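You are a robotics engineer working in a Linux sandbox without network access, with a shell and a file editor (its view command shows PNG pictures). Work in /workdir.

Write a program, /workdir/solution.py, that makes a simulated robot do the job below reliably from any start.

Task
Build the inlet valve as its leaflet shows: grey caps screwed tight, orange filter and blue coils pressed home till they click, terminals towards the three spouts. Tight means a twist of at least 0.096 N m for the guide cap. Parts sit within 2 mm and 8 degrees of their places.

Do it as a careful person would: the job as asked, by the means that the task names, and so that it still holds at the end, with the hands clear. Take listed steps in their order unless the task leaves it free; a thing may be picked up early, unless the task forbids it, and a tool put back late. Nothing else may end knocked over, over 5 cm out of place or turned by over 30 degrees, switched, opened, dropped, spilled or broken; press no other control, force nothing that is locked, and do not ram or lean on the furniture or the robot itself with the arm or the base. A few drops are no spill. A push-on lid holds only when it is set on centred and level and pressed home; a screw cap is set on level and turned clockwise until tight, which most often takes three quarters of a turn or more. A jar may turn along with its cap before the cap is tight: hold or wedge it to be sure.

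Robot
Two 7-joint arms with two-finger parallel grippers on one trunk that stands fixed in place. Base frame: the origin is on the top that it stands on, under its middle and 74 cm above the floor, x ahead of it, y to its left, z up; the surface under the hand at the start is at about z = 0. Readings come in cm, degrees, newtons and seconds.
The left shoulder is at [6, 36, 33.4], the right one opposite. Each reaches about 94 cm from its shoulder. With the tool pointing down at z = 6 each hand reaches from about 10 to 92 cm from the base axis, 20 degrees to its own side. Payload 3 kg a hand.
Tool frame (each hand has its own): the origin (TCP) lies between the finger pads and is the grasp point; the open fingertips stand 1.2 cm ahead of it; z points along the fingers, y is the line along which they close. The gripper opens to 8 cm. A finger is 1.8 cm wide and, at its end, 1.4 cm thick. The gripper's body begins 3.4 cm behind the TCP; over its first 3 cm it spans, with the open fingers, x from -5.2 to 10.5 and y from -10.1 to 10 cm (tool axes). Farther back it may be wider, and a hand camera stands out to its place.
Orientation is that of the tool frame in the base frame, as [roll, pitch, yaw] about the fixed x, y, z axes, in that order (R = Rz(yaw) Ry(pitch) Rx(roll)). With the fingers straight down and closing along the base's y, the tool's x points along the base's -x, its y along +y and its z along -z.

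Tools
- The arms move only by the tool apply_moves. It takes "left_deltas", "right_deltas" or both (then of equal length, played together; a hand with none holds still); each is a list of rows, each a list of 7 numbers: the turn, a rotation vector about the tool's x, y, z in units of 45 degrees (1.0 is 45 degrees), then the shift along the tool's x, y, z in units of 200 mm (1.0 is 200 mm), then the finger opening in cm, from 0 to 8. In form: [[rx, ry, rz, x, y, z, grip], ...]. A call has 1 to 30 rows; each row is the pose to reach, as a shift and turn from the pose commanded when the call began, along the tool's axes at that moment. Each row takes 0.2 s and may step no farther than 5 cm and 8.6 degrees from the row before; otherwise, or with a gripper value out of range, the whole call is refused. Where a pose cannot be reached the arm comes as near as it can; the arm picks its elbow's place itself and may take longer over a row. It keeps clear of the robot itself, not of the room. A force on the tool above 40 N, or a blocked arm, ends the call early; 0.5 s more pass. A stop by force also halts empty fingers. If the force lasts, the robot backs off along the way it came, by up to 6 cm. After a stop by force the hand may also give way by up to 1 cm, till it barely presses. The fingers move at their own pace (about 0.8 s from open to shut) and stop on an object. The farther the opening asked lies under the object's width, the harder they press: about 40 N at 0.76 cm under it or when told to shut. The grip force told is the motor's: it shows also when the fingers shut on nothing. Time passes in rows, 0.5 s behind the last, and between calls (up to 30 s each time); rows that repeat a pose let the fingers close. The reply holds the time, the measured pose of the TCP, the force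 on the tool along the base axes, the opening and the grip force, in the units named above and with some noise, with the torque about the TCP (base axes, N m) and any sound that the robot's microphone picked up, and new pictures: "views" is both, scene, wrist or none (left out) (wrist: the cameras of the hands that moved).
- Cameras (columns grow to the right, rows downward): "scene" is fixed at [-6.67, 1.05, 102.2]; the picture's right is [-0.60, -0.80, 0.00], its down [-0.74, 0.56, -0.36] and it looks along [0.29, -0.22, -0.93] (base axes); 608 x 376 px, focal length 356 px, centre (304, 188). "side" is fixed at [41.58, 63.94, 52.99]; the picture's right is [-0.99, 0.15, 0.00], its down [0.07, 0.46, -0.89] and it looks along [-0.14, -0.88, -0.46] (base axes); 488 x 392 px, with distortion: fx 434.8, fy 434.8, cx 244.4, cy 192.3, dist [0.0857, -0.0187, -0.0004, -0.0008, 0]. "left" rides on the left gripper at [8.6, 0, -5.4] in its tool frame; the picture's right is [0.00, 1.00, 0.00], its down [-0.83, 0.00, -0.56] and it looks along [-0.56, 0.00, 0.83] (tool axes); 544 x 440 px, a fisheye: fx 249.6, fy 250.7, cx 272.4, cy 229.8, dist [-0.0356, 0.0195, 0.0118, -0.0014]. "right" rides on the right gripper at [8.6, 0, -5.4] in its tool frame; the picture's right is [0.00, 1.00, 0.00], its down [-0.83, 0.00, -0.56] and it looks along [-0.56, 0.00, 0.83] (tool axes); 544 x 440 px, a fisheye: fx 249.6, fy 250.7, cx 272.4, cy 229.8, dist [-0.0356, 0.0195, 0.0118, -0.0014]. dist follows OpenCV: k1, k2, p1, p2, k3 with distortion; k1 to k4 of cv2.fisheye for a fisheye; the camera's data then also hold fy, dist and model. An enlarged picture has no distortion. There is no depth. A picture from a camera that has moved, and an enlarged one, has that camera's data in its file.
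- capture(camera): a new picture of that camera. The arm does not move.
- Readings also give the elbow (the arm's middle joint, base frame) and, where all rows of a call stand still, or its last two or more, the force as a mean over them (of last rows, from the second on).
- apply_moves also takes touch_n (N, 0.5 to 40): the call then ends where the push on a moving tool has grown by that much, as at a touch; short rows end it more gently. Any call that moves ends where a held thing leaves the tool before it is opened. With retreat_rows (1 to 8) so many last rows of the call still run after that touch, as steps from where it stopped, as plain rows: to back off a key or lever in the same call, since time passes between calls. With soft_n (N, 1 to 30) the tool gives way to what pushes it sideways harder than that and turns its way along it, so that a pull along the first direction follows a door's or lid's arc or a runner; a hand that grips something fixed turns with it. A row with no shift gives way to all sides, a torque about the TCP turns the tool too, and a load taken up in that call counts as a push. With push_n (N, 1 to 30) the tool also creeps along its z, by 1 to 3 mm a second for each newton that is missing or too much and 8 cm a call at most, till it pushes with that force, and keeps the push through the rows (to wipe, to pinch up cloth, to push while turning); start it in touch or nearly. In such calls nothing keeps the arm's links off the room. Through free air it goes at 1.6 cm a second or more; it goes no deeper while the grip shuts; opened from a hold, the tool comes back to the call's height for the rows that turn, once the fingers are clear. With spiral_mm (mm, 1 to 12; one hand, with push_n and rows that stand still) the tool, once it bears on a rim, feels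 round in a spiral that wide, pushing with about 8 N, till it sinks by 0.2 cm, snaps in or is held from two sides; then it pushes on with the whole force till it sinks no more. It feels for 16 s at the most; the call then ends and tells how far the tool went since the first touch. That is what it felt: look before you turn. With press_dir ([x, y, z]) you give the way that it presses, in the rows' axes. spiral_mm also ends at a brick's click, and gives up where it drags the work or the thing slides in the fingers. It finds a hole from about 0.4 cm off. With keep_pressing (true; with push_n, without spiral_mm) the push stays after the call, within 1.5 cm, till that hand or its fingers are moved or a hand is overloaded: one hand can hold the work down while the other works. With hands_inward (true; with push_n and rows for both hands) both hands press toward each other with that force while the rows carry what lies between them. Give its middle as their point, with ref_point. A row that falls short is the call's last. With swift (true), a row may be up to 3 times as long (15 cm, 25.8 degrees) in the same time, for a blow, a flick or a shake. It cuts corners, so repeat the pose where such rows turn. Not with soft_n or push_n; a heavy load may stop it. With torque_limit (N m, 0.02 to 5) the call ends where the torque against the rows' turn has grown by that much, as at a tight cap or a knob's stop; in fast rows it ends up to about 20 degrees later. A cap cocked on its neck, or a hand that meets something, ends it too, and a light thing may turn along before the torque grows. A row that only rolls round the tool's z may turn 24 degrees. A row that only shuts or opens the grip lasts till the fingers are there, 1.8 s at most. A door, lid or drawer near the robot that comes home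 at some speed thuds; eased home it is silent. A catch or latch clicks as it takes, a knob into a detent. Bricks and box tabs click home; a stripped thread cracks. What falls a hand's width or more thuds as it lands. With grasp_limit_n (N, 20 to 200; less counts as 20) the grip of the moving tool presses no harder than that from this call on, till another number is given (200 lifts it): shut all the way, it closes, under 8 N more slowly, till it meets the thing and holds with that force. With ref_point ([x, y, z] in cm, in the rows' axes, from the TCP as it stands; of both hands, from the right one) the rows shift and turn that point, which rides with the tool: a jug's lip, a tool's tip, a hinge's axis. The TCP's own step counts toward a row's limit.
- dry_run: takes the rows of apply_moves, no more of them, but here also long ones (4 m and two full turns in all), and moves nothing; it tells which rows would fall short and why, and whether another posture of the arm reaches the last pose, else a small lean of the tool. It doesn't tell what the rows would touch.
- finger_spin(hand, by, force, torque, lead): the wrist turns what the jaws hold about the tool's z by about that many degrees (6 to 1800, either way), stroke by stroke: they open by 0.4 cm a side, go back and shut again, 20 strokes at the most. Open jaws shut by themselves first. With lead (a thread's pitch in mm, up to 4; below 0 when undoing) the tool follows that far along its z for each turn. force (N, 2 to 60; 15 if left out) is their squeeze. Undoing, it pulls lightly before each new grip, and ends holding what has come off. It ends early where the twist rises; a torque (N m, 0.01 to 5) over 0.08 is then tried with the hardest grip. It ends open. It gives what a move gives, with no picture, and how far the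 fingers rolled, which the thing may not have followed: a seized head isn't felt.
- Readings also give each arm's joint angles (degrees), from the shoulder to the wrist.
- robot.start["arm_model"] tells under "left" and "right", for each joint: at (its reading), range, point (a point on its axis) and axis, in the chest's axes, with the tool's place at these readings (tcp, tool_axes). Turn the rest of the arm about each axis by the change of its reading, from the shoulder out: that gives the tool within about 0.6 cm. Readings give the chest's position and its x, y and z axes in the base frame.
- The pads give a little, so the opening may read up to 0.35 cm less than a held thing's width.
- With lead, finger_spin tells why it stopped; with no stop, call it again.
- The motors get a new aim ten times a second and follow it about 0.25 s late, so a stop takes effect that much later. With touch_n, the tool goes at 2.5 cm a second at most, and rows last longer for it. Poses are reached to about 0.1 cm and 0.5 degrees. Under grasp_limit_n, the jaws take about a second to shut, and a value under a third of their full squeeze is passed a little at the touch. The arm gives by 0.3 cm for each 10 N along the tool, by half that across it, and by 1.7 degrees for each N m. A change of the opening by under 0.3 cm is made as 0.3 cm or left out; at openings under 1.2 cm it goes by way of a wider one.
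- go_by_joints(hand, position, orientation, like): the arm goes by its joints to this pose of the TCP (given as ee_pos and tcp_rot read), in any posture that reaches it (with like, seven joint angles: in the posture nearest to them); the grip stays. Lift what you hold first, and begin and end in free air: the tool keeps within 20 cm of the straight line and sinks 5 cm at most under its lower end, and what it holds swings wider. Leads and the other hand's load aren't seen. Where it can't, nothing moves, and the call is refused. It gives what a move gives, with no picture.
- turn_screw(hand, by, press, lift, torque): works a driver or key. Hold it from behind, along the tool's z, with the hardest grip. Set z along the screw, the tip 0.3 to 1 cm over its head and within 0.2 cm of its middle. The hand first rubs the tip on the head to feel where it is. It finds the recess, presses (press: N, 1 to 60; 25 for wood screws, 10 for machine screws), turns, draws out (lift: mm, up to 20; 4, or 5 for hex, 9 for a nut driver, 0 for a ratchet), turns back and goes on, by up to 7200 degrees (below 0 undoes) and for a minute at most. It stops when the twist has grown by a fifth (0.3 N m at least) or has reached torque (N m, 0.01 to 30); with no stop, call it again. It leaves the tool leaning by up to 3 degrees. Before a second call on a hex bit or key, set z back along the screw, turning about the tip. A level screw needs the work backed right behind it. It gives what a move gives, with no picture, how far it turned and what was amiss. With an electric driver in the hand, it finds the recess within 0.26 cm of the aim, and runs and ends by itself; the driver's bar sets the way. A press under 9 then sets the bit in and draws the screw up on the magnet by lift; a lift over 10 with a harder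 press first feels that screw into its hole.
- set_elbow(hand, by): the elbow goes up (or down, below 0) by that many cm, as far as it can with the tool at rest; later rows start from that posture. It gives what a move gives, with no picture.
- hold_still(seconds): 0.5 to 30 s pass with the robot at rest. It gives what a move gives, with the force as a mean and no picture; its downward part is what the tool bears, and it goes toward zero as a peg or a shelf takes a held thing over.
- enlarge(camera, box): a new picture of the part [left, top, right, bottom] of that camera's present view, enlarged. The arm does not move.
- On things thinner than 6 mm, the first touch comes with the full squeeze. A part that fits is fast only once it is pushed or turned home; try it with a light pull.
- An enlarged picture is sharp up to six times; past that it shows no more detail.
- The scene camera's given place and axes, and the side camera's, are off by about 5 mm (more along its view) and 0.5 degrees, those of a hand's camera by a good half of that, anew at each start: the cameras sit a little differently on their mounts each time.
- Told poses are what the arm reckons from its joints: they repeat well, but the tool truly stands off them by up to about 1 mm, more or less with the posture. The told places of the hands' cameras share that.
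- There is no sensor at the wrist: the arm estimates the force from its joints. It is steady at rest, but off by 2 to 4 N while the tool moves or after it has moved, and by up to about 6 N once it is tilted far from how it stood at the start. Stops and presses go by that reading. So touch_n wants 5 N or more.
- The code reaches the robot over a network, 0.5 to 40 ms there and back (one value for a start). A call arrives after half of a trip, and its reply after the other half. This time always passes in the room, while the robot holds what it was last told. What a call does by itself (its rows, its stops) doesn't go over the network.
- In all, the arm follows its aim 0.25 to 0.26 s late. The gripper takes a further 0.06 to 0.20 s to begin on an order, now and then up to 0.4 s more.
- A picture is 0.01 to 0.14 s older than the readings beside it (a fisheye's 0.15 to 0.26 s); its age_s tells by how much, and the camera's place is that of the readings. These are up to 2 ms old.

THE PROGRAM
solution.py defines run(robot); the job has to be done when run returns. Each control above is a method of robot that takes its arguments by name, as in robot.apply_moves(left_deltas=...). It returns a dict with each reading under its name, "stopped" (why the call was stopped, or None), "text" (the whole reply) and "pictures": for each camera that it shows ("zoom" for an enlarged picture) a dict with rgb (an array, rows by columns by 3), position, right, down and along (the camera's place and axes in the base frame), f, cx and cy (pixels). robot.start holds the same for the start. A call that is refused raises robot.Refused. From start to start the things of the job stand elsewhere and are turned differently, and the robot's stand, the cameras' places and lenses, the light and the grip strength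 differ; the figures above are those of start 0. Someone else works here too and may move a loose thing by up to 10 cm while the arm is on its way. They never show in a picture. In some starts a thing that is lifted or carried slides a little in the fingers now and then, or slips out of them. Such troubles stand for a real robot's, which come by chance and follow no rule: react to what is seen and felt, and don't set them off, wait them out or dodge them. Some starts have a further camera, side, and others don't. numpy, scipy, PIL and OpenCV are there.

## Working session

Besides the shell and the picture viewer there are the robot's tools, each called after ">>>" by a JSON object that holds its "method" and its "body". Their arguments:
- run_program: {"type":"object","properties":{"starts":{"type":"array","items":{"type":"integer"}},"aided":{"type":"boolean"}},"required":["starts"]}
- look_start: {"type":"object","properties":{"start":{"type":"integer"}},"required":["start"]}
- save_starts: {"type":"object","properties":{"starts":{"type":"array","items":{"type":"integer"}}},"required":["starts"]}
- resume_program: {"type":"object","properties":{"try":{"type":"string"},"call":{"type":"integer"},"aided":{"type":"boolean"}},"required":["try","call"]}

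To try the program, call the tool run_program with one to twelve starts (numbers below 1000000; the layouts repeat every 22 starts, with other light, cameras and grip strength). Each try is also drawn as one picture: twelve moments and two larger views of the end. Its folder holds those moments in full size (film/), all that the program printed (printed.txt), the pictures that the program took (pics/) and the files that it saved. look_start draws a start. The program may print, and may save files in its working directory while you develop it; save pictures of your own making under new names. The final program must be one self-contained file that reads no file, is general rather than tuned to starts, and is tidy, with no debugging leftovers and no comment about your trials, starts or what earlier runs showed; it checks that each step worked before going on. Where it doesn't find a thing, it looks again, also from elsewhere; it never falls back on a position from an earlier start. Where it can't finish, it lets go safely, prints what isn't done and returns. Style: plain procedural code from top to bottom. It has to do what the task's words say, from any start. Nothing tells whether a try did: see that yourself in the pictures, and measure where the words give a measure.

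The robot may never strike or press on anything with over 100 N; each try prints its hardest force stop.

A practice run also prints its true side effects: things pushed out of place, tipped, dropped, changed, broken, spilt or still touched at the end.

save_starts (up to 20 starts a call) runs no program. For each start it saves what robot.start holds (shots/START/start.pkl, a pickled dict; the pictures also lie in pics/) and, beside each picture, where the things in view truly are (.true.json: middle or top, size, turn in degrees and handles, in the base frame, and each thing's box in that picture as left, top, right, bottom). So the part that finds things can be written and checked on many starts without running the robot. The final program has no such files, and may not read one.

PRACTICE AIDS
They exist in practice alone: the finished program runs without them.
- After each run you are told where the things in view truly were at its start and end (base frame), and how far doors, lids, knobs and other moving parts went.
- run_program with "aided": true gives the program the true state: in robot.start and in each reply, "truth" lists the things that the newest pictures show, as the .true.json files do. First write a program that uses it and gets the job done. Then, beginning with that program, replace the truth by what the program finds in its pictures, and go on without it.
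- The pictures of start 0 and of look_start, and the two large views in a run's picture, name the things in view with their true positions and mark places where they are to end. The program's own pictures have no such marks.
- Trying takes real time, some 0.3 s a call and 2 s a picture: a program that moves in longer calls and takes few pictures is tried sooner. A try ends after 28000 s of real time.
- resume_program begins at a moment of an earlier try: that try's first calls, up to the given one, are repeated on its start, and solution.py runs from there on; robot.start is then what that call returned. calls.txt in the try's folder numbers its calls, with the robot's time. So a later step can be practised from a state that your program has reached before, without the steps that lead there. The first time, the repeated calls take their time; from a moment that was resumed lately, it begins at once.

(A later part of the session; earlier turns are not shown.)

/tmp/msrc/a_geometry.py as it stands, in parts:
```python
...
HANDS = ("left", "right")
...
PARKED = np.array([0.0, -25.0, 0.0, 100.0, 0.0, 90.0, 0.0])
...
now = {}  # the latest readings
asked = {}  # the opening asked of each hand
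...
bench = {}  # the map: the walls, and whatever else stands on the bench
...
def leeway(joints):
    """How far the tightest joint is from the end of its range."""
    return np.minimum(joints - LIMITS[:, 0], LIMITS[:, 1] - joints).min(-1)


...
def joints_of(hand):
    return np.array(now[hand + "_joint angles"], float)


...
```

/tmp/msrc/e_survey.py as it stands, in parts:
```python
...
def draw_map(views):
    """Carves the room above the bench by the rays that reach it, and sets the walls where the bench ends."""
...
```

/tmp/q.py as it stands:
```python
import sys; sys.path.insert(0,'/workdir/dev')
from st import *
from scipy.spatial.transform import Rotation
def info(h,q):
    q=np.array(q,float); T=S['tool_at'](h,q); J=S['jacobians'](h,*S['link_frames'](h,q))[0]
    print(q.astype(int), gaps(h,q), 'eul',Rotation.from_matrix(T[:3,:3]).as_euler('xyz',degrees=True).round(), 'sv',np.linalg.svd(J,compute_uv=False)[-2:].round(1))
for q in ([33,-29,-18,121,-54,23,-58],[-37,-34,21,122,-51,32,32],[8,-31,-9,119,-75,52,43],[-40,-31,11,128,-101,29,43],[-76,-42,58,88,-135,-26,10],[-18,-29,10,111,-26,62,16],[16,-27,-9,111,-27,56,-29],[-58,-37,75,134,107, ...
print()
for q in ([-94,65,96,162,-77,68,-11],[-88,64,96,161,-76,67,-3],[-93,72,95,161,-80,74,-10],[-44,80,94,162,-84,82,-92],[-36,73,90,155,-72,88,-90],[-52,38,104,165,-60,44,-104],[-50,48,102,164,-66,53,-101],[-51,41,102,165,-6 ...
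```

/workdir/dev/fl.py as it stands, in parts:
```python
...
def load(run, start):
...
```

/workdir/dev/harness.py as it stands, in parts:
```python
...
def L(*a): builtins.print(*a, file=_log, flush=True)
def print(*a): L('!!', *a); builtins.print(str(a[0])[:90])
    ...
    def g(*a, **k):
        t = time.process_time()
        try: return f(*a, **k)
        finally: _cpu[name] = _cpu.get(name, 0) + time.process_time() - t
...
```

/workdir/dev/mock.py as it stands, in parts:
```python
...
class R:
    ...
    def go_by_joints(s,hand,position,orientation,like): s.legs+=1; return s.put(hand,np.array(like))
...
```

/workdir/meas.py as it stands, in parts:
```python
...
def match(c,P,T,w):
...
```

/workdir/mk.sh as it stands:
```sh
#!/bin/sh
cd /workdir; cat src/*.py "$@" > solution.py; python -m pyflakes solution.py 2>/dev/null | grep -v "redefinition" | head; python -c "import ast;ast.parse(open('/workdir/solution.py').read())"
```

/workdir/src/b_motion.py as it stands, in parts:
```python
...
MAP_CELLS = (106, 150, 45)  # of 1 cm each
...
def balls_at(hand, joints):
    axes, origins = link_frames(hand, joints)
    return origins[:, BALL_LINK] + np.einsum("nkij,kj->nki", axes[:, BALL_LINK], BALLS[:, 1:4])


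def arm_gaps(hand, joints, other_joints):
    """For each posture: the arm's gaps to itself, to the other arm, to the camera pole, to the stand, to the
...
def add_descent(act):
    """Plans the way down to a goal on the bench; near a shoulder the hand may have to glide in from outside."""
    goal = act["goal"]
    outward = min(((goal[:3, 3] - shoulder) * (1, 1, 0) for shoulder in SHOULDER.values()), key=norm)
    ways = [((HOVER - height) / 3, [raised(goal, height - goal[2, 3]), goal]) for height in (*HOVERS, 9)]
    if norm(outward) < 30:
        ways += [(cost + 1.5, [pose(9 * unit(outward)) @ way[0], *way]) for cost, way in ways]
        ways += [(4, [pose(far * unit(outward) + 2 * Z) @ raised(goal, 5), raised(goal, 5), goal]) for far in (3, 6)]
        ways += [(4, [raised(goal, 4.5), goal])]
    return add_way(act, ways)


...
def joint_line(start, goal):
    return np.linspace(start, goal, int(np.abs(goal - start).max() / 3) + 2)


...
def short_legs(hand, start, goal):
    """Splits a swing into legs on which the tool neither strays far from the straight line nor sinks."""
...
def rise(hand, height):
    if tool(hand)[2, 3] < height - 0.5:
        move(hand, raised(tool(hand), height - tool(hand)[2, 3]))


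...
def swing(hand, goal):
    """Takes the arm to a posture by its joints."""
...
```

```bash
cd /workdir; cat > /tmp/q3.py <<'E'
exec(open('/tmp/q.py').read().split('for q in')[0])
rows=[]
for f in glob.glob('/workdir/runs/0[23]*/log.txt'):
    for l in open(f):
        m=re.match(r'  #(\d+) \d+s go ([lr]) dq (\d+) .*? q\[([^]]*)\]',l)
        if m and 'stopped' not in l: rows.append((m[2],int(m[3]),np.array(m[4].split(),float)))
print(len(rows))
for h,dq,q in sorted(rows,key=lambda r:r[2][5]):
    if -15<q[5]<42:
        hand='left' if h=='l' else 'right'
        J=S['jacobians'](hand,*S['link_frames'](hand,q))[0]
        if hand=='right' or q[5]<34: print(h,dq,q.astype(int),S['tool_at'](hand,q)[:3,3].round(),np.linalg.svd(J,compute_uv=False)[-1].round(1))
E
python /tmp/q3.py | sed -E 's/ +/ /g' | paste - - | head -70
```

```text
1843	r 9 [-40 -17 38 134 148 -14 16] [ 53. -46. 36.] 2.8
l 3 [106 26 -48 145 0 -13 35] [38. -9. 14.] 5.5	r 35 [ -77 58 124 158 -112 -12 60] [19. -0. 47.] 3.1
r 5 [ 2 6 45 150 144 -12 -16] [ 33. -16. 12.] 1.4	r 9 [-106 -6 100 153 -115 -12 59] [ 43. -30. 14.] 1.6
r 8 [ -72 -6 51 141 105 -12 -122] [ 46. -66. 28.] 0.4	r 3 [ 59 -7 -37 156 -46 -12 26] [47. -9. 25.] 0.9
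r 6 [ -34 -3 88 140 104 -11 -119] [45. -4. 25.] 1.3	r 1 [-44 -33 60 136 91 -10 -1] [ 58. -30. 50.] 0.3
r 11 [-54 -1 56 156 129 -10 -41] [ 39. -45. 13.] 0.6	r 6 [-55 1 68 156 128 -10 -83] [ 39. -38. 13.] 0.8
r 2 [ -99 -1 104 153 -125 -10 67] [ 40. -23. 14.] 0.8	r 1 [ 0 -15 29 147 83 -10 -23] [ 55. -24. 35.] 0.4
r 2 [-89 1 75 154 130 -10 -55] [ 36. -53. 13.] 0.8	r 13 [ 37 8 47 167 142 -10 61] [ 13. -19. 6.] 1.7
r 6 [-55 1 68 156 128 -10 -79] [ 39. -38. 13.] 0.8	r 9 [ -80 -1 94 153 -130 -10 62] [ 37. -19. 14.] 0.9
r 6 [ 88 -3 -93 152 120 -10 -103] [ 42. -49. 15.] 1.3	r 3 [ 22 2 -37 145 107 -10 -43] [ 46. -59. 20.] 0.3
r 4 [ 0 3 63 155 131 -9 39] [ 28. -11. 12.] 0.8	r 3 [-33 9 93 132 97 -9 -85] [44. 6. 30.] 1.0
r 5 [ -3 6 66 153 134 -9 -1] [27. -9. 12.] 1.3	r 8 [-66 0 66 155 131 -9 -67] [ 39. -45. 13.] 0.6
r 11 [ 1 -46 10 140 110 -9 -125] [ 48. -38. 62.] 2.1	r 2 [-86 0 72 151 131 -8 -66] [ 40. -53. 15.] 0.5
r 1 [ -69 -36 80 131 113 -8 -107] [ 61. -34. 42.] 3.1	r 7 [ -23 20 105 109 107 -8 -104] [32. 24. 52.] 1.9
r 2 [ 46 -22 -33 107 -105 -8 -109] [ 59. -19. 74.] 1.1	r 5 [ -61 -22 47 147 -135 -7 76] [ 49. -42. 26.] 3.0
r 2 [ 104 0 -100 152 127 -7 -122] [ 43. -42. 15.] 0.6	r 7 [-77 -4 74 154 128 -6 -52] [ 41. -48. 15.] 0.9
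r 4 [-23 12 80 133 119 -6 -44] [41. 4. 24.] 2.7	r 8 [-50 -8 83 152 124 -6 -74] [ 44. -25. 17.] 2.0
r 1 [-104 -1 103 152 -109 -5 67] [ 46. -27. 15.] 0.2	r 3 [ -63 -11 42 112 96 -5 -118] [ 61. -65. 60.] 1.2
r 7 [-72 -4 64 161 129 -5 35] [ 34. -50. 12.] 0.6	r 5 [ 28 13 -51 157 118 -5 -177] [ 29. -60. 10.] 1.6
r 10 [ -80 17 123 152 149 -5 -123] [ 34. -11. 18.] 3.3	r 2 [-39 5 90 154 103 -4 -38] [ 37. -11. 14.] 1.6
r 13 [ 52 0 -9 155 89 -4 -10] [ 43. -16. 16.] 1.0	r 3 [ 24 -8 -53 166 -11 -4 60] [ 44. -53. 17.] 1.8
r 3 [-103 -7 76 153 132 -3 -51] [ 35. -61. 16.] 1.5	r 3 [ 155 21 -107 158 -139 -3 -20] [ 29. -12. 13.] 4.5
r 4 [-97 -8 78 153 132 -2 -54] [ 38. -57. 16.] 1.8	r 6 [ -18 -31 70 108 109 -2 -115] [40. 15. 65.] 2.4
r 1 [-44 -25 58 150 128 -2 37] [ 50. -37. 29.] 3.3	r 2 [-76 2 98 150 109 -2 -62] [ 48. -28. 17.] 1.9
r 7 [ 91 6 -104 153 123 -2 -103] [ 41. -54. 16.] 1.2	r 3 [-49 1 106 137 -78 -2 -92] [29. 16. 29.] 1.7
r 2 [-12 -4 70 155 116 -1 43] [34. -9. 15.] 0.9	r 2 [-14 -3 54 152 132 -1 -18] [ 40. -17. 15.] 1.0
r 4 [-63 5 106 128 122 -1 -37] [53. -3. 32.] 2.1	r 2 [-55 -6 75 159 115 0 -90] [ 42. -34. 13.] 1.1
r 5 [ -91 6 97 153 -110 0 64] [ 45. -22. 16.] 1.3	r 2 [-55 -6 75 159 116 0 -84] [ 41. -34. 13.] 1.1
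r 1 [ 31 16 -46 153 107 0 -43] [ 38. -58. 10.] 1.9	r 3 [ 19 -38 2 157 104 0 -79] [ 48. -29. 40.] 1.9
r 3 [-67 -18 61 139 126 1 -45] [ 55. -50. 32.] 2.9	r 1 [ 52 -14 -48 132 -114 1 44] [ 61. -25. 39.] 2.1
r 0 [ 27 -28 -18 166 70 2 -28] [ 47. -35. 27.] 2.2	r 5 [ 86 6 -96 152 109 2 -83] [ 45. -52. 17.] 1.4
r 2 [-91 -8 78 152 119 3 -57] [ 44. -54. 17.] 1.8	r 3 [-47 6 94 161 112 3 -14] [ 32. -15. 10.] 2.4
r 3 [-73 -13 40 147 106 4 -29] [ 41. -69. 28.] 2.3	r 0 [-51 -22 104 156 4 4 53] [39. -4. 14.] 6.5
r 4 [-50 -29 70 141 73 4 18] [ 60. -25. 38.] 3.6	r 3 [-50 -8 67 158 105 4 -20] [ 45. -34. 15.] 1.9
r 1 [-68 -28 31 124 82 4 -94] [ 48. -71. 66.] 2.7	r 3 [-89 -6 76 154 102 4 -40] [ 44. -54. 16.] 1.7
r 4 [ -1 -9 87 147 116 4 -41] [18. 8. 19.] 2.6	r 5 [ -52 -21 77 128 -110 4 52] [56. -5. 35.] 3.1
r 1 [-29 -3 82 150 104 5 -31] [39. -5. 17.] 1.2	r 10 [ -2 0 38 151 71 5 -2] [ 47. -14. 18.] 2.5
r 2 [ 85 4 -47 126 -111 5 53] [49. 6. 31.] 2.5	r 5 [-94 7 97 152 -95 6 65] [ 49. -25. 17.] 2.0
r 1 [ 15 -27 -44 150 -103 6 51] [ 51. -51. 35.] 2.7	r 3 [ 56 -11 -46 155 95 6 -104] [ 49. -33. 19.] 2.5
r 2 [-22 -9 74 153 104 7 42] [39. -8. 18.] 2.3	r 0 [ -45 -11 72 160 105 7 -100] [ 43. -28. 14.] 2.2
r 1 [-59 -11 76 157 106 7 -66] [ 46. -34. 16.] 2.3	r 1 [-45 -11 71 160 104 7 -93] [ 43. -29. 15.] 2.3
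r 1 [ -5 -30 14 154 -106 7 -9] [ 50. -24. 35.] 2.9	l 1 [ 97 26 -42 127 -36 8 76] [ 40. -16. 17.] 4.9
l 1 [ 66 17 -14 144 -4 8 60] [38. -3. 9.] 4.1	r 3 [ -83 12 97 153 -101 9 51] [ 45. -17. 17.] 2.7
r 4 [ -98 -8 78 155 74 9 -131] [ 44. -58. 17.] 3.6	r 2 [-41 14 95 131 118 9 -48] [43. 8. 30.] 4.2
r 1 [ 5 26 53 138 -2 10 -52] [31. 13. 14.] 7.0	r 7 [-64 75 132 167 -73 10 19] [11. 0. 51.] 3.9
r 5 [-87 13 96 152 -99 10 67] [ 48. -20. 18.] 2.9	r 1 [ 14 -13 15 150 -46 10 11] [49. -9. 29.] 3.4
r 8 [ 8 3 -27 154 91 10 -42] [ 43. -55. 13.] 3.1	r 2 [-90 -31 69 156 113 11 29] [ 41. -62. 25.] 3.8
r 1 [-95 -15 78 152 110 11 33] [ 45. -57. 19.] 3.2	r 1 [-91 -14 78 152 109 11 -51] [ 46. -54. 19.] 3.1
r 1 [-64 -23 98 148 95 11 -26] [ 50. -19. 18.] 3.3	r 3 [ 78 12 -95 151 99 11 -65] [ 46. -57. 18.] 2.9
r 5 [ 44 -12 -74 144 107 11 -114] [ 48. -63. 22.] 3.7	r 2 [-12 18 78 114 94 11 -17] [41. 22. 41.] 3.6
r 2 [-77 -22 66 158 116 12 5] [ 43. -54. 20.] 3.6	r 1 [-86 -17 79 153 110 12 -46] [ 47. -50. 19.] 3.5
r 1 [ -60 -17 89 130 -114 12 -126] [56. -5. 30.] 4.2	r 0 [ 14 9 32 154 -108 12 85] [28. -5. 9.] 3.6
r 2 [-58 -18 89 147 103 12 -85] [ 51. -19. 21.] 3.6	r 2 [-89 -20 75 158 116 12 18] [ 41. -55. 17.] 3.6
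r 2 [ -3 -21 70 130 82 12 -89] [32. 18. 42.] 4.1	r 1 [ 64 -7 -38 136 -104 12 54] [54. -7. 32.] 3.6
r 2 [ 45 -17 -64 124 88 13 -24] [ 63. -62. 45.] 3.9	r 2 [-68 -9 94 149 88 13 -61] [ 51. -21. 18.] 2.7
r 4 [-51 -13 37 126 83 13 -99] [ 64. -53. 48.] 3.9	r 2 [ 17 -31 -3 127 116 14 -42] [ 57. -27. 65.] 4.2
r 0 [ 42 36 -59 155 104 14 -164] [ 32. -61. 6.] 4.0	r 1 [144 -3 -92 141 104 16 -69] [40. 4. 22.] 1.1
r 3 [-51 -15 102 150 113 16 0] [39. -6. 15.] 4.6	r 5 [ 76 -20 -59 156 107 16 -119] [ 46. -21. 20.] 4.3
r 1 [ 45 7 -68 158 8 16 79] [ 42. -54. 11.] 2.6	r 1 [ -2 7 79 112 102 17 -46] [25. 29. 47.] 4.5
l 0 [ 18 -28 6 149 -113 17 -86] [49. 15. 40.] 4.5	r 5 [ 48 -4 -15 133 -90 17 -104] [54. -2. 34.] 4.4
r 2 [-58 31 80 149 146 17 -15] [ 43. -12. 14.] 7.3	r 4 [ 123 -29 -100 149 145 18 -13] [ 43. -11. 14.] 7.2
r 3 [-42 -41 7 71 46 18 -66] [ 16. -36. 120.] 6.8	r 4 [ 89 22 -96 154 106 18 -107] [ 47. -50. 18.] 4.4
r 0 [-105 -25 81 152 114 19 -49] [ 43. -62. 20.] 4.9	r 3 [-86 -72 89 152 128 19 78] [ 50. -51. 30.] 6.1
r 3 [-57 -34 75 133 107 19 45] [ 61. -19. 39.] 4.8	r 1 [-110 -24 80 152 114 19 -47] [ 41. -65. 20.] 4.8
r 1 [-21 15 66 155 59 20 20] [31. -5. 10.] 5.2	r 0 [ 5 -13 -3 158 101 20 -54] [ 48. -35. 21.] 4.6
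r 2 [-22 19 92 122 64 21 -94] [31. 23. 40.] 6.5	r 2 [-36 -21 62 156 111 21 -24] [ 48. -23. 21.] 4.7
r 2 [ 4 6 37 131 -79 21 15] [50. 4. 26.] 4.9	r 2 [-104 -21 89 157 89 22 -54] [ 42. -54. 14.] 4.6
r 1 [ 84 16 -93 153 90 22 -96] [ 48. -48. 16.] 4.4	r 3 [-33 -44 46 123 99 23 -35] [ 55. -13. 68.] 5.4
r 3 [ 79 28 -98 152 111 23 -62] [ 46. -58. 20.] 5.3	r 1 [134 7 -90 146 69 24 -83] [42. -3. 19.] 2.4
r 0 [ -72 54 120 135 -96 24 -150] [47. -1. 53.] 5.5	r 1 [-76 58 111 162 -92 25 44] [32. -2. 31.] 5.3
```

```bash
cd /workdir; cat > dev/x3.py <<'E'

def run(r):
    global robot
    robot = r; now.update(r.start, settled=True); t0 = time.time(); out = []
    for hand in HANDS: asked[hand] = 8.0
    bench['views'] = []; bench['heights'] = np.full(MAP_CELLS[:2], 15); bench['bare'] = np.zeros(MAP_CELLS[:2], bool)
    for hand in HANDS: rise(hand, 38)
    draw_map([]); bench['side wall'] = -200; bench['far wall'] = 72
    rng = np.random.default_rng(); hand = 'left'
    def go(q, tag):
        a = joints_of(hand); rec = dict(a=a, like=np.array(q, float), tag=tag, hand=hand); out.append(rec)
        try: x = go_by_joints(hand, np.array(q, float)); rec.update(got=joints_of(hand), stopped=x['stopped'])
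        except Trouble: pass
        return 'got' in rec and np.abs(rec['got'] - q).max() < 15
    def safe(a, b):
        line = joint_line(a, b); g = arm_gaps(hand, line, PARKED)
        c = balls_at(hand, line)
        return g.min() > 3.5 and leeway(line).min() > 4 and len(short_legs(hand, a, b)) == 1 and c[..., 1].max() < 70 and line[:, 3].max() < 158
    def home():
        try: swing(hand, PARKED)
        except Trouble: pass
    hand = 'right'; home(); hand = 'left'; home()
    sign = np.array([-1, 1, -1, 1, -1, 1, -1])
    try:
        hand = 'right'
        A = np.array([-37, -34, 21, 122, -51, 32, 32.])
        if rng.random() < 0.5:
            for n in (1, 2, 4, 8):
                for noise in (0, 2):
                    B = A + rng.normal(0, noise, 7)
                    for k in range(1, n + 1): go(PARKED + (B - PARKED) * k / n, f'A{n},{noise}')
                    home()
        hand = 'left'
        while time.time() - t0 < 480:
            a = joints_of(hand); size = rng.choice([10, 20, 30, 45, 60, 90])
            d = rng.uniform(-1, 1, 7); b = a + d / np.abs(d).max() * size
            if rng.random() < 0.002: home(); continue
            if not safe(a, b): continue
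            if not go(b, 'rand') and np.abs(joints_of(hand) - a).max() < 1:
                go(b, 'again') or go(b + rng.normal(0, 1, 7), 'noise') or (go((a + b) / 2, 'half') and go(b, 'rest'))
    except Exception: L(traceback.format_exc())
    pickle.dump(out, open('views.pkl', 'wb')); builtins.print(len(out))
E
./mk.sh dev/harness.py dev/x3.py; grep -n "CAMERA_POLE" src/*.py | head -3; cat start0/pics/000_side.json | head -30 | tr -d '\n ' | cut -c1-300
```

```text
src/a_geometry.py:96:CAMERA_POLE = np.array([[0.0, 0.0, 10.0], [-20.0, 0.0, 85.0]])
src/b_motion.py:32:    pole = CAMERA_POLE[1] - CAMERA_POLE[0]
src/b_motion.py:33:    along = np.clip(dot(centres - CAMERA_POLE[0], pole) / dot(pole, pole), 0, 1)
{"position":[41.58,63.94,52.99],"right":[-0.988,0.1541,0.0],"down":[0.0712,0.4563,-0.887],"along":[-0.1367,-0.8764,-0.4618],"f":434.8,"cx":244.4,"cy":192.3,"fy":434.8,"dist":[0.0857,-0.0187,-0.0004,-0.0008,0],"model":"radial","age_s":0.031}
```

>>> {"method": "run_program", "body": {"starts": [1,7,8,10,15,16], "aided": true}}

```text
start 1: the program ran to its end; ended at 558 s after 387 calls; force stops 0; side effects: none; picture: runs/034_start1/film.png
truly, at the start (base frame, cm): valve diaphragm middle [44.0, -41.8, 0.7], turned -115.0 degrees; valve plunger middle [25.3, -21.0, 1.9], turned 90.0 degrees; valve diaphragm middle [16.9, -17.3, 0.7], turned -147.0 degrees; valve plunger middle [29.5, -21.0, 1.9], turned 90.0 degrees; valve diaphragm middle [13.8, -55.1, 0.7], turned 12.0 degrees; valve plunger middle [33.7, -21.0, 1.9], turned 90.0 degrees; guide cap middle [24.4, -61.2, 1.3], turned 20.0 degrees; valve coil middle [19.2, -36.8, 1.4], turned 160.0 degrees; guide cap middle [49.7, -70.1, 1.3], turned -14.0 degrees; valve coil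 middle [18.2, -69.5, 1.4], turned 121.0 degrees; guide cap middle [44.5, -50.2, 1.3], turned -79.0 degrees; valve coil middle [37.0, -69.1, 1.4], turned 157.0 degrees; inlet filter middle [46.2, -16.5, 1.4], turned 130.0 degrees; valve leaflet middle [62.1, -34.7, 13.3], turned -93.0 degrees; blue plug middle [32.4, -8.2, 3.1], turned 90.0 degrees; brown plug middle [28.6, -8.2, 3.1], turned 90.0 degrees
truly, at the end (base frame, cm): valve diaphragm middle [44.0, -41.8, 0.7], turned -115.0 degrees; valve plunger middle [25.3, -21.0, 1.9], turned 90.0 degrees; valve diaphragm middle [16.9, -17.3, 0.7], turned -147.0 degrees; valve plunger middle [29.5, -21.0, 1.9], turned 90.0 degrees; valve diaphragm middle [13.8, -55.1, 0.7], turned 12.0 degrees; valve plunger middle [33.7, -21.0, 1.9], turned 90.0 degrees; guide cap middle [24.4, -61.2, 1.3], turned 20.0 degrees; valve coil middle [19.2, -36.8, 1.4], turned 160.0 degrees; guide cap middle [49.7, -70.1, 1.3], turned -14.0 degrees; valve coil middle [18.2, -69.5, 1.4], turned 121.0 degrees; guide cap middle [44.5, -50.2, 1.3], turned -79.0 degrees; valve coil middle [37.0, -69.1, 1.4], turned 157.0 degrees; inlet filter middle [46.2, -16.5, 1.4], turned 130.0 degrees
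377

start 7: the program ran to its end; ended at 578 s after 381 calls; force stops 0; side effects: none; picture: runs/034_start7/film.png
truly, at the start (base frame, cm): valve diaphragm middle [45.8, -38.7, 0.7], turned 65.0 degrees; valve plunger middle [25.3, -21.0, 1.9], turned 90.0 degrees; valve diaphragm middle [41.0, -26.0, 0.7], turned -144.0 degrees; valve plunger middle [29.5, -21.0, 1.9], turned 90.0 degrees; valve diaphragm middle [46.6, -28.4, 0.7], turned 2.0 degrees; valve plunger middle [33.7, -21.0, 1.9], turned 90.0 degrees; guide cap middle [44.4, -50.1, 1.3], turned 19.0 degrees; valve coil middle [23.6, -48.0, 1.4], turned 114.0 degrees; guide cap middle [16.3, -55.6, 1.3], turned -156.0 degrees; valve coil middle [25.2, -59.6, 1.4], turned -31.0 degrees; guide cap middle [34.2, -62.4, 1.3], turned 8.0 degrees; valve coil middle [17.1, -45.3, 1.4], turned -87.0 degrees; inlet filter middle [11.5, -21.1, 1.4], turned 40.0 degrees; blue plug middle [32.4, -8.2, 3.1], turned 90.0 degrees; brown plug middle [28.6, -8.2, 3.1], turned 90.0 degrees; valve leaflet middle [60.3, -42.2, 13.3], turned -87.0 degrees
truly, at the end (base frame, cm): valve diaphragm middle [45.8, -38.7, 0.7], turned 65.0 degrees; valve plunger middle [25.3, -21.0, 1.9], turned 90.0 degrees; valve diaphragm middle [41.0, -26.0, 0.7], turned -144.0 degrees; valve plunger middle [29.5, -21.0, 1.9], turned 90.0 degrees; valve diaphragm middle [46.6, -28.4, 0.7], turned 2.0 degrees; valve plunger middle [33.7, -21.0, 1.9], turned 90.0 degrees; guide cap middle [44.4, -50.1, 1.3], turned 19.0 degrees; valve coil middle [23.6, -48.0, 1.4], turned 114.0 degrees; valve coil middle [25.2, -59.6, 1.4], turned -31.0 degrees; guide cap middle [34.2, -62.4, 1.3], turned 8.0 degrees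; valve coil middle [17.1, -45.3, 1.4], turned -87.0 degrees; inlet filter middle [11.5, -21.1, 1.4], turned 40.0 degrees
369

start 8: the program ran to its end; ended at 555 s after 384 calls; force stops 0; side effects: none; picture: runs/034_start8/film.png
truly, at the start (base frame, cm): valve diaphragm middle [39.8, -14.4, 0.7], turned -177.0 degrees; valve plunger middle [25.3, -21.0, 1.9], turned 90.0 degrees; valve diaphragm middle [19.4, -27.3, 0.7], turned 86.0 degrees; valve plunger middle [29.5, -21.0, 1.9], turned 90.0 degrees; valve diaphragm middle [23.2, -32.0, 0.7], turned -47.0 degrees; valve plunger middle [33.7, -21.0, 1.9], turned 90.0 degrees; guide cap middle [15.8, -56.9, 1.3], turned 56.0 degrees; valve coil middle [18.2, -44.0, 1.4], turned -90.0 degrees; guide cap middle [24.5, -52.0, 1.8], turned 34.0 degrees; valve coil middle [45.6, -42.6, 1.4], turned 138.0 degrees; guide cap middle [42.4, -35.1, 1.3], turned -27.0 degrees; valve coil middle [45.0, -52.4, 1.4], turned 171.0 degrees; inlet filter middle [40.7, -18.8, 1.4], turned -107.0 degrees; valve leaflet middle [61.4, -41.6, 13.3], turned -85.0 degrees; blue plug middle [32.4, -8.2, 3.1], turned 90.0 degrees; brown plug middle [28.6, -8.2, 3.1], turned 90.0 degrees
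truly, at the end (base frame, cm): valve diaphragm middle [39.8, -14.4, 0.7], turned -177.0 degrees; valve plunger middle [25.3, -21.0, 1.9], turned 90.0 degrees; valve diaphragm middle [19.4, -27.3, 0.7], turned 86.0 degrees; valve plunger middle [29.5, -21.0, 1.9], turned 90.0 degrees; valve diaphragm middle [23.2, -32.0, 0.7], turned -47.0 degrees; valve plunger middle [33.7, -21.0, 1.9], turned 90.0 degrees; guide cap middle [15.8, -56.9, 1.3], turned 56.0 degrees; valve coil middle [18.2, -44.0, 1.4], turned -90.0 degrees; guide cap middle [24.5, -52.0, 1.8], turned 34.0 degrees; valve coil middle [45.6, -42.6, 1.4], turned 138.0 degrees; guide cap middle [42.4, -35.1, 1.3], turned -27.0 degrees; valve coil middle [45.0, -52.4, 1.4], turned 171.0 degrees; inlet filter middle [40.7, -18.8, 1.4], turned -107.0 degrees
371

start 10: the program ran to its end; ended at 562 s after 366 calls; force stops 0; side effects: none; picture: runs/034_start10/film.png
truly, at the start (base frame, cm): valve diaphragm middle [40.7, -20.8, 0.7], turned -103.0 degrees; valve plunger middle [25.3, -21.0, 1.9], turned 90.0 degrees; valve diaphragm middle [20.9, -44.2, 0.7], turned 174.0 degrees; valve plunger middle [29.5, -21.0, 1.9], turned 90.0 degrees; valve diaphragm middle [11.7, -47.7, 0.7], turned -55.0 degrees; valve plunger middle [33.7, -21.0, 1.9], turned 90.0 degrees; guide cap middle [9.3, -58.6, 1.3], turned 108.0 degrees; valve coil middle [23.0, -56.0, 1.4], turned -159.0 degrees; guide cap middle [44.8, -43.9, 1.3], turned -170.0 degrees; valve coil middle [31.4, -27.8, 1.4], turned -82.0 degrees; guide cap middle [41.8, -63.2, 1.3], turned 170.0 degrees; valve coil middle [26.3, -63.5, 1.4], turned -3.0 degrees; inlet filter middle [20.6, -27.1, 1.4], turned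 100.0 degrees; blue plug middle [32.4, -8.2, 3.1], turned 90.0 degrees; brown plug middle [28.6, -8.2, 3.1], turned 90.0 degrees; green plug middle [24.8, -8.2, 3.1], turned 90.0 degrees
truly, at the end (base frame, cm): valve diaphragm middle [40.7, -20.8, 0.7], turned -103.0 degrees; valve plunger middle [25.3, -21.0, 1.9], turned 90.0 degrees; valve diaphragm middle [20.9, -44.2, 0.7], turned 174.0 degrees; valve plunger middle [29.5, -21.0, 1.9], turned 90.0 degrees; valve diaphragm middle [11.7, -47.7, 0.7], turned -55.0 degrees; valve plunger middle [33.7, -21.0, 1.9], turned 90.0 degrees; guide cap middle [9.3, -58.6, 1.3], turned 108.0 degrees; valve coil middle [23.0, -56.0, 1.4], turned -159.0 degrees; guide cap middle [44.8, -43.9, 1.3], turned -170.0 degrees; valve coil middle [31.4, -27.8, 1.4], turned -82.0 degrees; guide cap middle [41.8, -63.2, 1.3], turned 170.0 degrees; valve coil middle [26.3, -63.5, 1.4], turned -3.0 degrees; inlet filter middle [20.6, -27.1, 1.4], turned 100.0 degrees
351

start 15: the program ran to its end; ended at 560 s after 390 calls; force stops 0; side effects: none; picture: runs/034_start15/film.png
truly, at the start (base frame, cm): valve diaphragm middle [43.8, -24.2, 0.7], turned 123.0 degrees; valve plunger middle [25.3, -21.0, 1.9], turned 90.0 degrees; valve diaphragm middle [20.2, -14.0, 0.7], turned -165.0 degrees; valve plunger middle [29.5, -21.0, 1.9], turned 90.0 degrees; valve diaphragm middle [35.8, -26.1, 0.7], turned 50.0 degrees; valve plunger middle [33.7, -21.0, 1.9], turned 90.0 degrees; guide cap middle [14.1, -51.4, 1.3], turned 147.0 degrees; valve coil middle [43.3, -45.8, 1.4], turned -163.0 degrees; guide cap middle [43.4, -58.9, 1.3], turned -112.0 degrees; valve coil middle [23.4, -70.1, 1.4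], turned 44.0 degrees; guide cap middle [19.9, -37.0, 1.3], turned 122.0 degrees; valve coil middle [43.5, -33.2, 1.4], turned -16.0 degrees; inlet filter middle [20.8, -26.2, 1.4], turned 94.0 degrees; valve leaflet middle [60.7, -52.6, 13.3], turned -98.0 degrees; blue plug middle [32.4, -8.2, 3.1], turned 90.0 degrees; brown plug middle [28.6, -8.2, 3.1], turned 90.0 degrees
truly, at the end (base frame, cm): valve diaphragm middle [43.8, -24.2, 0.7], turned 123.0 degrees; valve plunger middle [25.3, -21.0, 1.9], turned 90.0 degrees; valve diaphragm middle [20.2, -14.0, 0.7], turned -165.0 degrees; valve plunger middle [29.5, -21.0, 1.9], turned 90.0 degrees; valve diaphragm middle [35.8, -26.1, 0.7], turned 50.0 degrees; valve plunger middle [33.7, -21.0, 1.9], turned 90.0 degrees; guide cap middle [14.1, -51.4, 1.3], turned 147.0 degrees; valve coil middle [43.3, -45.8, 1.4], turned -163.0 degrees; guide cap middle [43.4, -58.9, 1.3], turned -112.0 degrees; valve coil middle [23.4, -70.1, 1.4], turned 44.0 degrees; guide cap middle [19.9, -37.0, 1.3], turned 122.0 degrees; valve coil middle [43.5, -33.2, 1.4], turned -16.0 degrees; inlet filter middle [20.8, -26.2, 1.4], turned 94.0 degrees
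367

start 16: the program ran to its end; ended at 565 s after 384 calls; force stops 1, the hardest at 40 N; side effects: none; picture: runs/034_start16/film.png
truly, at the start (base frame, cm): valve diaphragm middle [31.6, -26.8, 0.7], turned -140.0 degrees; valve plunger middle [25.3, -21.0, 1.9], turned 90.0 degrees; valve diaphragm middle [43.0, -42.8, 0.7], turned -175.0 degrees; valve plunger middle [29.5, -21.0, 1.9], turned 90.0 degrees; valve diaphragm middle [39.4, -29.3, 0.7], turned 29.0 degrees; valve plunger middle [33.7, -21.0, 1.9], turned 90.0 degrees; guide cap middle [43.7, -69.0, 1.3], turned -136.0 degrees; valve coil middle [31.0, -66.9, 1.4], turned 21.0 degrees; guide cap middle [44.6, -49.9, 1.3], turned -28.0 degrees; valve coil middle [15.7, -51.7, 1.4], turned -133.0 degrees; guide cap middle [18.5, -37.8, 1.3], turned 62.0 degrees; valve coil middle [35.3, -59.7, 1.4], turned -146.0 degrees; inlet filter middle [44.1, -21.8, 1.4], turned -124.0 degrees; valve leaflet middle [60.0, -37.8, 13.3], turned -94.0 degrees; blue plug middle [32.4, -8.2, 3.1], turned 90.0 degrees; brown plug middle [28.6, -8.2, 3.1], turned 90.0 degrees
truly, at the end (base frame, cm): valve diaphragm middle [31.6, -26.8, 0.7], turned -140.0 degrees; valve plunger middle [25.3, -21.0, 1.9], turned 90.0 degrees; valve diaphragm middle [43.0, -42.8, 0.7], turned -175.0 degrees; valve plunger middle [29.5, -21.0, 1.9], turned 90.0 degrees; valve diaphragm middle [39.4, -29.3, 0.7], turned 29.0 degrees; valve plunger middle [33.7, -21.0, 1.9], turned 90.0 degrees; guide cap middle [43.7, -69.0, 1.3], turned -136.0 degrees; valve coil middle [31.0, -66.9, 1.4], turned 21.0 degrees; guide cap middle [44.6, -49.9, 1.3], turned -28.0 degrees; valve coil middle [15.7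, -51.7, 1.4], turned -133.0 degrees; guide cap middle [18.5, -37.8, 1.3], turned 62.0 degrees; valve coil middle [35.3, -59.7, 1.4], turned -146.0 degrees; inlet filter middle [44.1, -21.8, 1.4], turned -124.0 degrees
374
```

```bash
cd /workdir; cat > /tmp/q4.py <<'E'
exec(open('/tmp/q.py').read().split('for q in')[0])
R=[r for f in sorted(glob.glob('/workdir/runs/034*/views.pkl')) for r in pickle.load(open(f,'rb'))]
from collections import defaultdict
st=defaultdict(list)
for r in R:
    r['dq']=np.abs(r['got']-r['like']).max() if 'got' in r else -1
    r['len']=np.abs(r['a']-r['like']).max()
    if r['tag']=='rand': st[round(r['len'])].append(r['dq'])
for k in sorted(st):
    d=np.array(st[k]); print(k,len(d),'refused',(d<0).sum(),'dev>15',(d>15).sum(),'>8',(d>8).sum(),'median',np.median(d).round(1))
for r in R:
    if r['tag'][0]=='A' and (r['dq']<0 or r['dq']>8): print(r['tag'],r['a'].round(),r['like'].round(),r.get('got'))
print()
n=0
for i,r in enumerate(R):
    if r['tag']=='rand' and (r['dq']<0 or r['dq']>15) and n<45:
        n+=1
        fol=[]
        for x in R[i+1:i+5]:
            if x['tag']=='rand': break
            fol.append((x['tag'][:2],round(x['dq'])))
        J=S['jacobians']('left',*S['link_frames']('left',r['like']))[0]
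        print(round(r['len']),r['like'].astype(int),S['tool_at']('left',r['like'])[:3,3].round(),np.linalg.svd(J,compute_uv=False)[-1].round(1),r['got'].astype(int) if 'got' in r else 'R',r.get('stopped') or '',fol)
E
python /tmp/q4.py | sed -E 's/ +/ /g'
```

```text
10 669 refused 1 dev>15 2 >8 33 median 1.8
20 560 refused 14 dev>15 22 >8 59 median 2.0
30 420 refused 19 dev>15 32 >8 57 median 2.1
45 229 refused 8 dev>15 27 >8 40 median 2.4
60 108 refused 10 dev>15 10 >8 14 median 2.1
90 24 refused 0 dev>15 4 >8 5 median 2.5

45 [-29 -67 -6 74 27 128 0] [-1. 26. 85.] 8.4 [-91 -41 -42 64 78 167 -35] []
30 [ 10 -71 11 123 -58 88 10] [20. 42. 81.] 12.0 R [('ag', -1), ('no', -1), ('ha', 1), ('re', 27)]
60 [ 73 -69 -57 145 -65 0 0] [50. 27. 62.] 4.1 [ 34 -47 -19 142 89 22 -118] []
45 [ 22 -53 -32 114 58 136 -124] [16. 36. 74.] 13.5 [ -34 -34 -11 108 68 170 -149] []
30 [ 37 -75 40 49 132 94 4] [-70. 57. 64.] 4.7 R [('ag', -1), ('no', -1), ('ha', 1), ('re', 1)]
30 [ 67 -67 58 99 109 87 37] [-61. 41. 61.] 11.5 [ 95 -19 75 99 60 44 40] []
45 [ 24 11 35 129 -87 141 0] [43. 15. 45.] 10.6 R [('ag', -1), ('no', -1), ('ha', 6), ('re', -1)]
20 [ 96 23 -9 14 -22 22 -135] [ 2. -15. 112.] 2.8 R [('ag', -1), ('no', -1), ('ha', 19)]
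20 [ 24 -21 46 79 -78 26 -113] [ 9. -18. 98.] 6.5 R [('ag', -1), ('no', -1), ('ha', -1)]
30 [ 38 6 -32 11 -1 76 -108] [ 41. 28. 110.] 1.4 [ 45 -11 -15 41 -30 65 -100] []
30 [ 31 -65 -24 101 -19 -1 -34] [ 14. 62. 107.] 8.6 [ 22 -62 -18 99 31 0 -77] []
30 [-19 19 113 24 -9 11 -94] [ 33. 24. 123.] 0.3 [ -22 16 105 24 6 12 -100] []
20 [ -24 -18 112 25 -37 33 -116] [-16. -5. 114.] 0.1 R [('ag', -1), ('no', -1), ('ha', 3), ('re', -1)]
30 [-15 -75 155 15 -36 20 -83] [-82. 5. 42.] 2.3 [ -4 -68 132 38 -16 9 -82] []
30 [ 32 -14 62 47 -85 2 -199] [-22. 2. 113.] 2.8 R [('ag', -1), ('no', -1), ('ha', 3), ('re', -1)]
30 [ 36 -26 43 95 -4 58 -91] [ 5. -18. 74.] 7.6 R [('ag', -1), ('no', -1), ('ha', 1), ('re', -1)]
45 [ 43 -60 -8 82 -64 91 -47] [20. 59. 96.] 8.8 [ -3 -51 -17 86 -16 69 -69] []
45 [ 8 -53 23 74 -41 57 -46] [ 3. 19. 110.] 7.3 [ 26 -46 30 72 -65 69 -39] []
90 [ 104 -59 -9 135 -122 86 95] [27. 12. 84.] 12.1 [ 53 -57 7 132 -102 51 107] []
45 [ 11 -71 -11 132 -126 51 69] [25. 53. 90.] 9.3 R [('ag', -1), ('no', -1), ('ha', 0), ('re', 25)]
20 [ -27 -34 76 93 -159 -5 65] [ 32. -24. 62.] 6.5 [ -25 -31 73 96 -144 -3 47] []
45 [-95 48 135 80 -35 98 4] [52. 43. 74.] 7.7 [-128 28 136 82 -5 90 -13] []
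60 [ 85 -76 -27 99 -1 58 -111] [35. 42. 92.] 9.2 R [('ag', -1), ('no', -1), ('ha', 2), ('re', 85)]
45 [ -23 -93 -27 111 -126 29 -21] [-28. 58. 92.] 6.6 [ -41 -81 -36 107 -128 13 -1] []
20 [ -26 -93 -31 112 -130 22 -7] [-27. 59. 90.] 6.0 [ -38 -84 -37 108 -136 12 9] []
20 [ 31 -73 11 77 -62 131 40] [-8. 58. 84.] 9.3 [ 68 -57 38 76 -106 162 44] []
60 [-20 -1 79 94 -52 107 -37] [45. 4. 57.] 1.8 [ 7 0 52 94 -53 108 -36] []
45 [ -32 -1 -101 55 -98 78 -149] [-39. 55. 102.] 1.1 R [('ag', -1), ('no', -1), ('ha', 0), ('re', -1)]
30 [ -7 -38 -120 20 68 108 -41] [-35. 61. 92.] 0.7 [ -15 -38 -104 28 58 105 -43] []
20 [ 37 -69 21 75 -19 78 58] [-14. 31. 100.] 7.0 [ 66 -53 40 72 -59 94 74] []
30 [ 94 -66 -31 104 -16 143 73] [27. 38. 62.] 14.5 [ 69 -54 -29 106 -14 137 48] []
20 [ 50 -76 -2 119 31 126 85] [-0. 28. 66.] 14.6 [-23 -68 -4 108 28 162 16] []
45 [ 18 0 39 40 108 21 -7] [ 27. 2. 117.] 2.1 [ 55 0 3 40 106 21 -6] []
45 [ 45 -55 -36 90 104 59 34] [ 25. 56. 107.] 9.8 [ 8 -36 -35 93 133 84 45] []
45 [124 -36 -79 96 51 64 30] [53. -1. 67.] 7.6 [ 133 -5 -111 94 82 88 22] []
60 [ 77 46 -78 37 22 53 51] [ 62. -17. 76.] 1.9 R [('ag', -1), ('no', -1), ('ha', 2), ('re', 56)]
45 [21 29 27 12 4 51 81] [ 59. 3. 100.] 2.9 [24 13 5 39 29 40 72] []
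60 [66 -9 83 25 62 66 66] [-33. 45. 112.] 0.1 [70 -5 96 26 45 63 68] []
20 [135 31 96 61 124 77 102] [-39. 52. 106.] 5.0 R [('ag', -1), ('no', -1), ('ha', 2), ('re', 2)]
45 [136 65 71 16 142 116 52] [-37. -8. 78.] 1.6 [124 66 86 34 128 121 45] []
45 [ 11 -65 0 66 -24 97 44] [-5. 48. 98.] 6.1 [-63 -35 -47 62 69 118 4] []
30 [-152 -51 -29 83 71 103 -37] [-0. 32. 99.] 8.9 R [('ag', -1), ('no', -1), ('ha', 3), ('re', 4)]
30 [ 14 1 -5 29 9 101 -94] [48. 25. 95.] 0.4 [ 36 1 -29 29 11 101 -94] []
20 [ 68 8 -68 23 36 107 -101] [43. 14. 94.] 0.2 [ 53 5 -39 24 23 106 -99] []
30 [ 59 -11 41 27 121 39 -177] [-13. 28. 125.] 0.3 [ 77 -9 37 27 109 36 -180] []
```

```bash
cd /workdir; cat >> /tmp/q4.py <<'E'
print('A runs',sum(r['tag'][0]=='A' for r in R))
Q=[r for r in R if r['tag']=='rand' and r['len']>15]
bad=np.array([r['dq']<0 or r['dq']>15 for r in Q]); L=np.array([r['like'] for r in Q])
ax,org=S['link_frames']('left',L)
sv=np.linalg.svd(S['jacobians']('left',ax,org),compute_uv=False)[:,-1]
F={'z':org[:,6,2],'x':org[:,6,0],'y':org[:,6,1],'toolz_z':ax[:,6,2,2],'sv':sv,'lee':S['leeway'](L),'elz':org[:,3,2],'elx':org[:,3,0],'ely':org[:,3,1],**{f'q{i+1}':L[:,i] for i in range(7)}}
def mn(r):
    q=r['a'][None]
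    T=S['tool_at']('left',r['like'])
    for _ in range(6): q,s=S['follow']('left',q,T)
    return np.abs(q[0]-r['like']).max()
F['minnorm']=np.array([mn(r) for r in Q])
for k,v in F.items():
    o=np.argsort(v); print(k,' '.join(f'{v[c].mean():.1f}:{bad[c].mean()*100:.0f}' for c in np.array_split(o,10)))
E
python /tmp/q4.py | tail -19
```

```text
30 [  59  -11   41   27  121   39 -177] [-13.  28. 125.] 0.3 [  77   -9   37   27  109   36 -180]  []
A runs 0
z 31.3:1 44.4:6 56.4:15 67.8:11 78.5:16 88.3:16 96.6:15 103.8:10 112.0:13 121.1:6
x -64.1:9 -46.8:7 -30.9:16 -8.3:13 7.9:16 21.2:12 30.4:12 39.0:9 46.8:6 57.2:8
y -9.9:14 3.0:14 11.6:13 18.6:7 24.9:10 31.1:9 37.3:9 43.7:11 51.1:8 60.1:13
toolz_z -0.9:4 -0.8:8 -0.6:10 -0.4:8 -0.2:12 0.0:19 0.3:14 0.5:13 0.7:13 0.9:7
sv 0.5:13 1.3:11 2.5:13 3.9:4 5.2:7 6.4:8 7.6:12 8.9:13 10.4:16 12.8:10
lee 7.2:20 12.7:12 18.6:15 23.4:12 28.0:14 32.9:13 37.6:10 43.4:7 50.4:2 63.3:4
elz 45.0:34 54.2:22 58.3:10 60.7:5 62.4:7 63.6:4 64.4:7 65.0:11 65.4:4 65.8:3
elx -20.9:26 -13.9:16 -8.5:7 -4.2:7 -0.5:7 3.1:8 6.7:6 10.0:7 13.7:10 21.3:14
ely 19.3:14 26.0:13 29.4:10 32.0:11 34.4:7 36.6:7 39.4:4 42.3:5 47.1:10 56.6:26
q1 -112.4:11 -48.3:4 -22.2:11 -6.1:11 11.3:10 27.9:10 44.9:17 61.2:12 81.5:10 122.7:11
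q2 -76.4:38 -56.6:14 -44.0:4 -35.1:5 -27.6:4 -19.1:4 -10.5:4 -1.4:13 11.6:10 37.7:13
q3 -92.4:9 -40.1:10 -20.3:12 -7.1:12 6.2:8 19.8:13 37.7:11 56.1:10 81.0:12 120.0:12
q4 18.7:19 33.5:10 46.4:7 58.5:4 70.4:9 83.7:14 98.1:13 111.8:9 125.4:10 144.4:13
q5 -132.8:16 -96.3:10 -66.9:12 -42.0:11 -20.1:11 -0.7:11 19.6:7 42.7:5 75.6:10 124.6:16
q6 -9.6:7 12.6:5 29.2:12 47.7:7 65.5:12 81.1:17 96.2:16 110.3:13 124.9:9 140.9:10
q7 -164.9:12 -113.9:10 -72.4:7 -43.6:12 -17.9:9 4.7:11 25.8:9 50.0:13 73.9:17 98.4:9
minnorm 1.1:11 3.4:7 5.6:9 8.2:7 11.1:8 14.0:10 18.2:13 24.6:12 36.0:13 81.4:18
```

```bash
cd /workdir; cat >> /tmp/q4.py <<'E'
print('BALLS')
Q=[r for r in R if 'got' in r and not r.get('stopped')]
dev=np.array([np.linalg.norm(S['balls_at']('left',r['got'])-S['balls_at']('left',r['like']),axis=-1).max() for r in Q])
ln=np.array([np.abs(r['a']-r['like'])[:6].max() for r in Q]); z=np.array([S['tool_at']('left',r['like'])[2,3] for r in Q])
for lo,hi in ((0,8),(8,11),(11,16),(16,21),(21,31),(31,100)):
    for zl,zh in ((0,40),(40,75),(75,200)):
        m=(ln>lo)&(ln<=hi)&(z>zl)&(z<=zh); print(lo,hi,zl,m.sum(),np.sort(dev[m])[::-1][:8].round(0))
E
python /tmp/q4.py | sed -n '/BALLS/,$p'
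```

```text
BALLS
0 8 0 2 [1. 0.]
0 8 40 6 [1. 1. 0. 0. 0. 0.]
0 8 75 20 [2. 2. 1. 1. 1. 1. 1. 1.]
8 11 0 102 [3. 1. 1. 1. 1. 1. 1. 1.]
8 11 40 195 [12. 10.  6.  5.  4.  4.  3.  2.]
8 11 75 362 [14.  7.  5.  5.  4.  4.  4.  3.]
11 16 0 1 [1.]
11 16 40 9 [12.  3.  1.  1.  1.  1.  0.  0.]
11 16 75 40 [19. 19. 13.  4.  2.  2.  2.  1.]
16 21 0 63 [3. 3. 1. 1. 1. 1. 1. 1.]
16 21 40 163 [35. 26. 16. 10.  9.  9.  6.  5.]
16 21 75 306 [22. 21. 17. 15. 14. 12.  8.  7.]
21 31 0 49 [2. 2. 1. 1. 1. 1. 1. 1.]
21 31 40 125 [25. 24. 23. 19. 19. 13. 13. 13.]
21 31 75 246 [34. 30. 22. 15. 13. 13. 12. 11.]
31 100 0 40 [3. 3. 2. 1. 1. 1. 1. 1.]
31 100 40 108 [26. 23. 22. 21. 15. 14. 14. 12.]
31 100 75 190 [45. 28. 28. 28. 26. 25. 23. 23.]
```

```bash
cd /workdir; cat >> /tmp/q4.py <<'E'
print('FEAT')
Q=[r for r in R if r['tag']=='rand' and r['len']>15 and not r.get('stopped')]
dev=np.array([np.linalg.norm(S['balls_at']('left',r['got'])-S['balls_at']('left',r['like']),axis=-1).max() if 'got' in r else 99 for r in Q])
bad=dev>6; L=np.array([r['like'] for r in Q]); ax,org=S['link_frames']('left',L)
sh=S['SHOULDER']['left']; el=org[:,3]; wr=org[:,5]; tl=org[:,6]
u=S['unit'](wr-sh); e=el-sh; e=S['unit'](e-S['dot'](e,u)[:,None]*u); up=np.array([0,0,1.])-u[:,2:]*u; up=S['unit'](up)
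sw=np.degrees(np.arctan2(S['dot'](np.cross(up,e),u),S['dot'](up,e)))
F={'el-wr':el[:,2]-wr[:,2],'el-tl':el[:,2]-tl[:,2],'swivel':sw,'elev':np.degrees(np.arcsin(u[:,2])),'wrz':wr[:,2],'rad':np.linalg.norm((wr-sh)[:,:2],axis=1),'trad':np.linalg.norm((tl-sh)[:,:2],axis=1),'q1':L[:,0],'az':np.degrees(np.arctan2(*(wr-sh)[:,1::-1].T)),'wx':np.einsum('ni,ni->n',wr-sh,np.stack([np.cos(np.radians(-L[:,0])),np.sin(np.radians(-L[:,0])),0*L[:,0]],1))}
for k,v in F.items():
    o=np.argsort(v); print(k,' '.join(f'{v[c].mean():.0f}:{bad[c].mean()*100:.0f}' for c in np.array_split(o,14)))
import matplotlib; matplotlib.use('Agg'); import matplotlib.pyplot as P
fig,A=P.subplots(2,3,figsize=(18,10))
for a,(x,y) in zip(A.flat,(('swivel','elev'),('rad','wrz'),('wx','elev'),('q1','az'),('swivel','el-wr'),('trad','el-tl'))):
    a.scatter(F[x][~bad],F[y][~bad],s=5,c='g'); a.scatter(F[x][bad],F[y][bad],s=14,c='r'); a.set_xlabel(x); a.set_ylabel(y)
P.tight_layout(); P.savefig('/workdir/v/f.png',dpi=70)
E
python /tmp/q4.py | sed -n '/FEAT/,$p'
```

```text
FEAT
el-wr -39:8 -38:5 -36:8 -34:15 -32:12 -30:18 -26:9 -22:12 -17:16 -11:10 -4:3 3:2 10:3 20:3
el-tl -59:3 -54:11 -49:7 -43:16 -38:10 -33:19 -27:15 -20:18 -14:11 -5:11 4:1 12:2 22:1 33:0
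swivel -154:19 -89:23 -49:8 -28:2 -15:3 -6:1 -0:3 5:2 13:3 28:9 45:5 70:11 103:20 151:17
elev 9:7 19:7 27:7 34:9 41:4 46:7 51:15 56:10 61:14 65:9 69:14 73:9 77:7 83:5
wrz 41:7 50:6 56:7 63:4 70:15 76:17 81:11 86:17 90:11 93:10 96:8 99:6 101:3 104:2
rad 8:8 14:10 19:6 23:7 27:15 30:10 33:11 36:12 39:9 42:5 45:4 48:5 53:3 63:18
trad 11:10 19:12 24:11 29:10 33:10 37:9 41:9 44:10 47:8 51:8 55:4 59:4 64:6 77:11
q1 -125:10 -68:5 -38:6 -22:10 -11:9 1:7 14:7 26:11 38:14 50:11 62:7 74:7 95:11 131:8
az -174:7 -162:5 -141:16 -92:17 -64:8 -49:5 -32:6 -18:6 -3:4 15:8 45:8 126:14 160:13 175:8
wx -55:10 -37:11 -26:12 -16:17 -9:14 -2:8 4:12 9:6 14:9 19:2 24:5 30:5 36:5 48:7Traceback (most recent call last):
  File "/tmp/q4.py", line 55, in <module>
    import matplotlib; matplotlib.use('Agg'); import matplotlib.pyplot as P
    ^^^^^^^^^^^^^^^^^
ModuleNotFoundError: No module named 'matplotlib'
```

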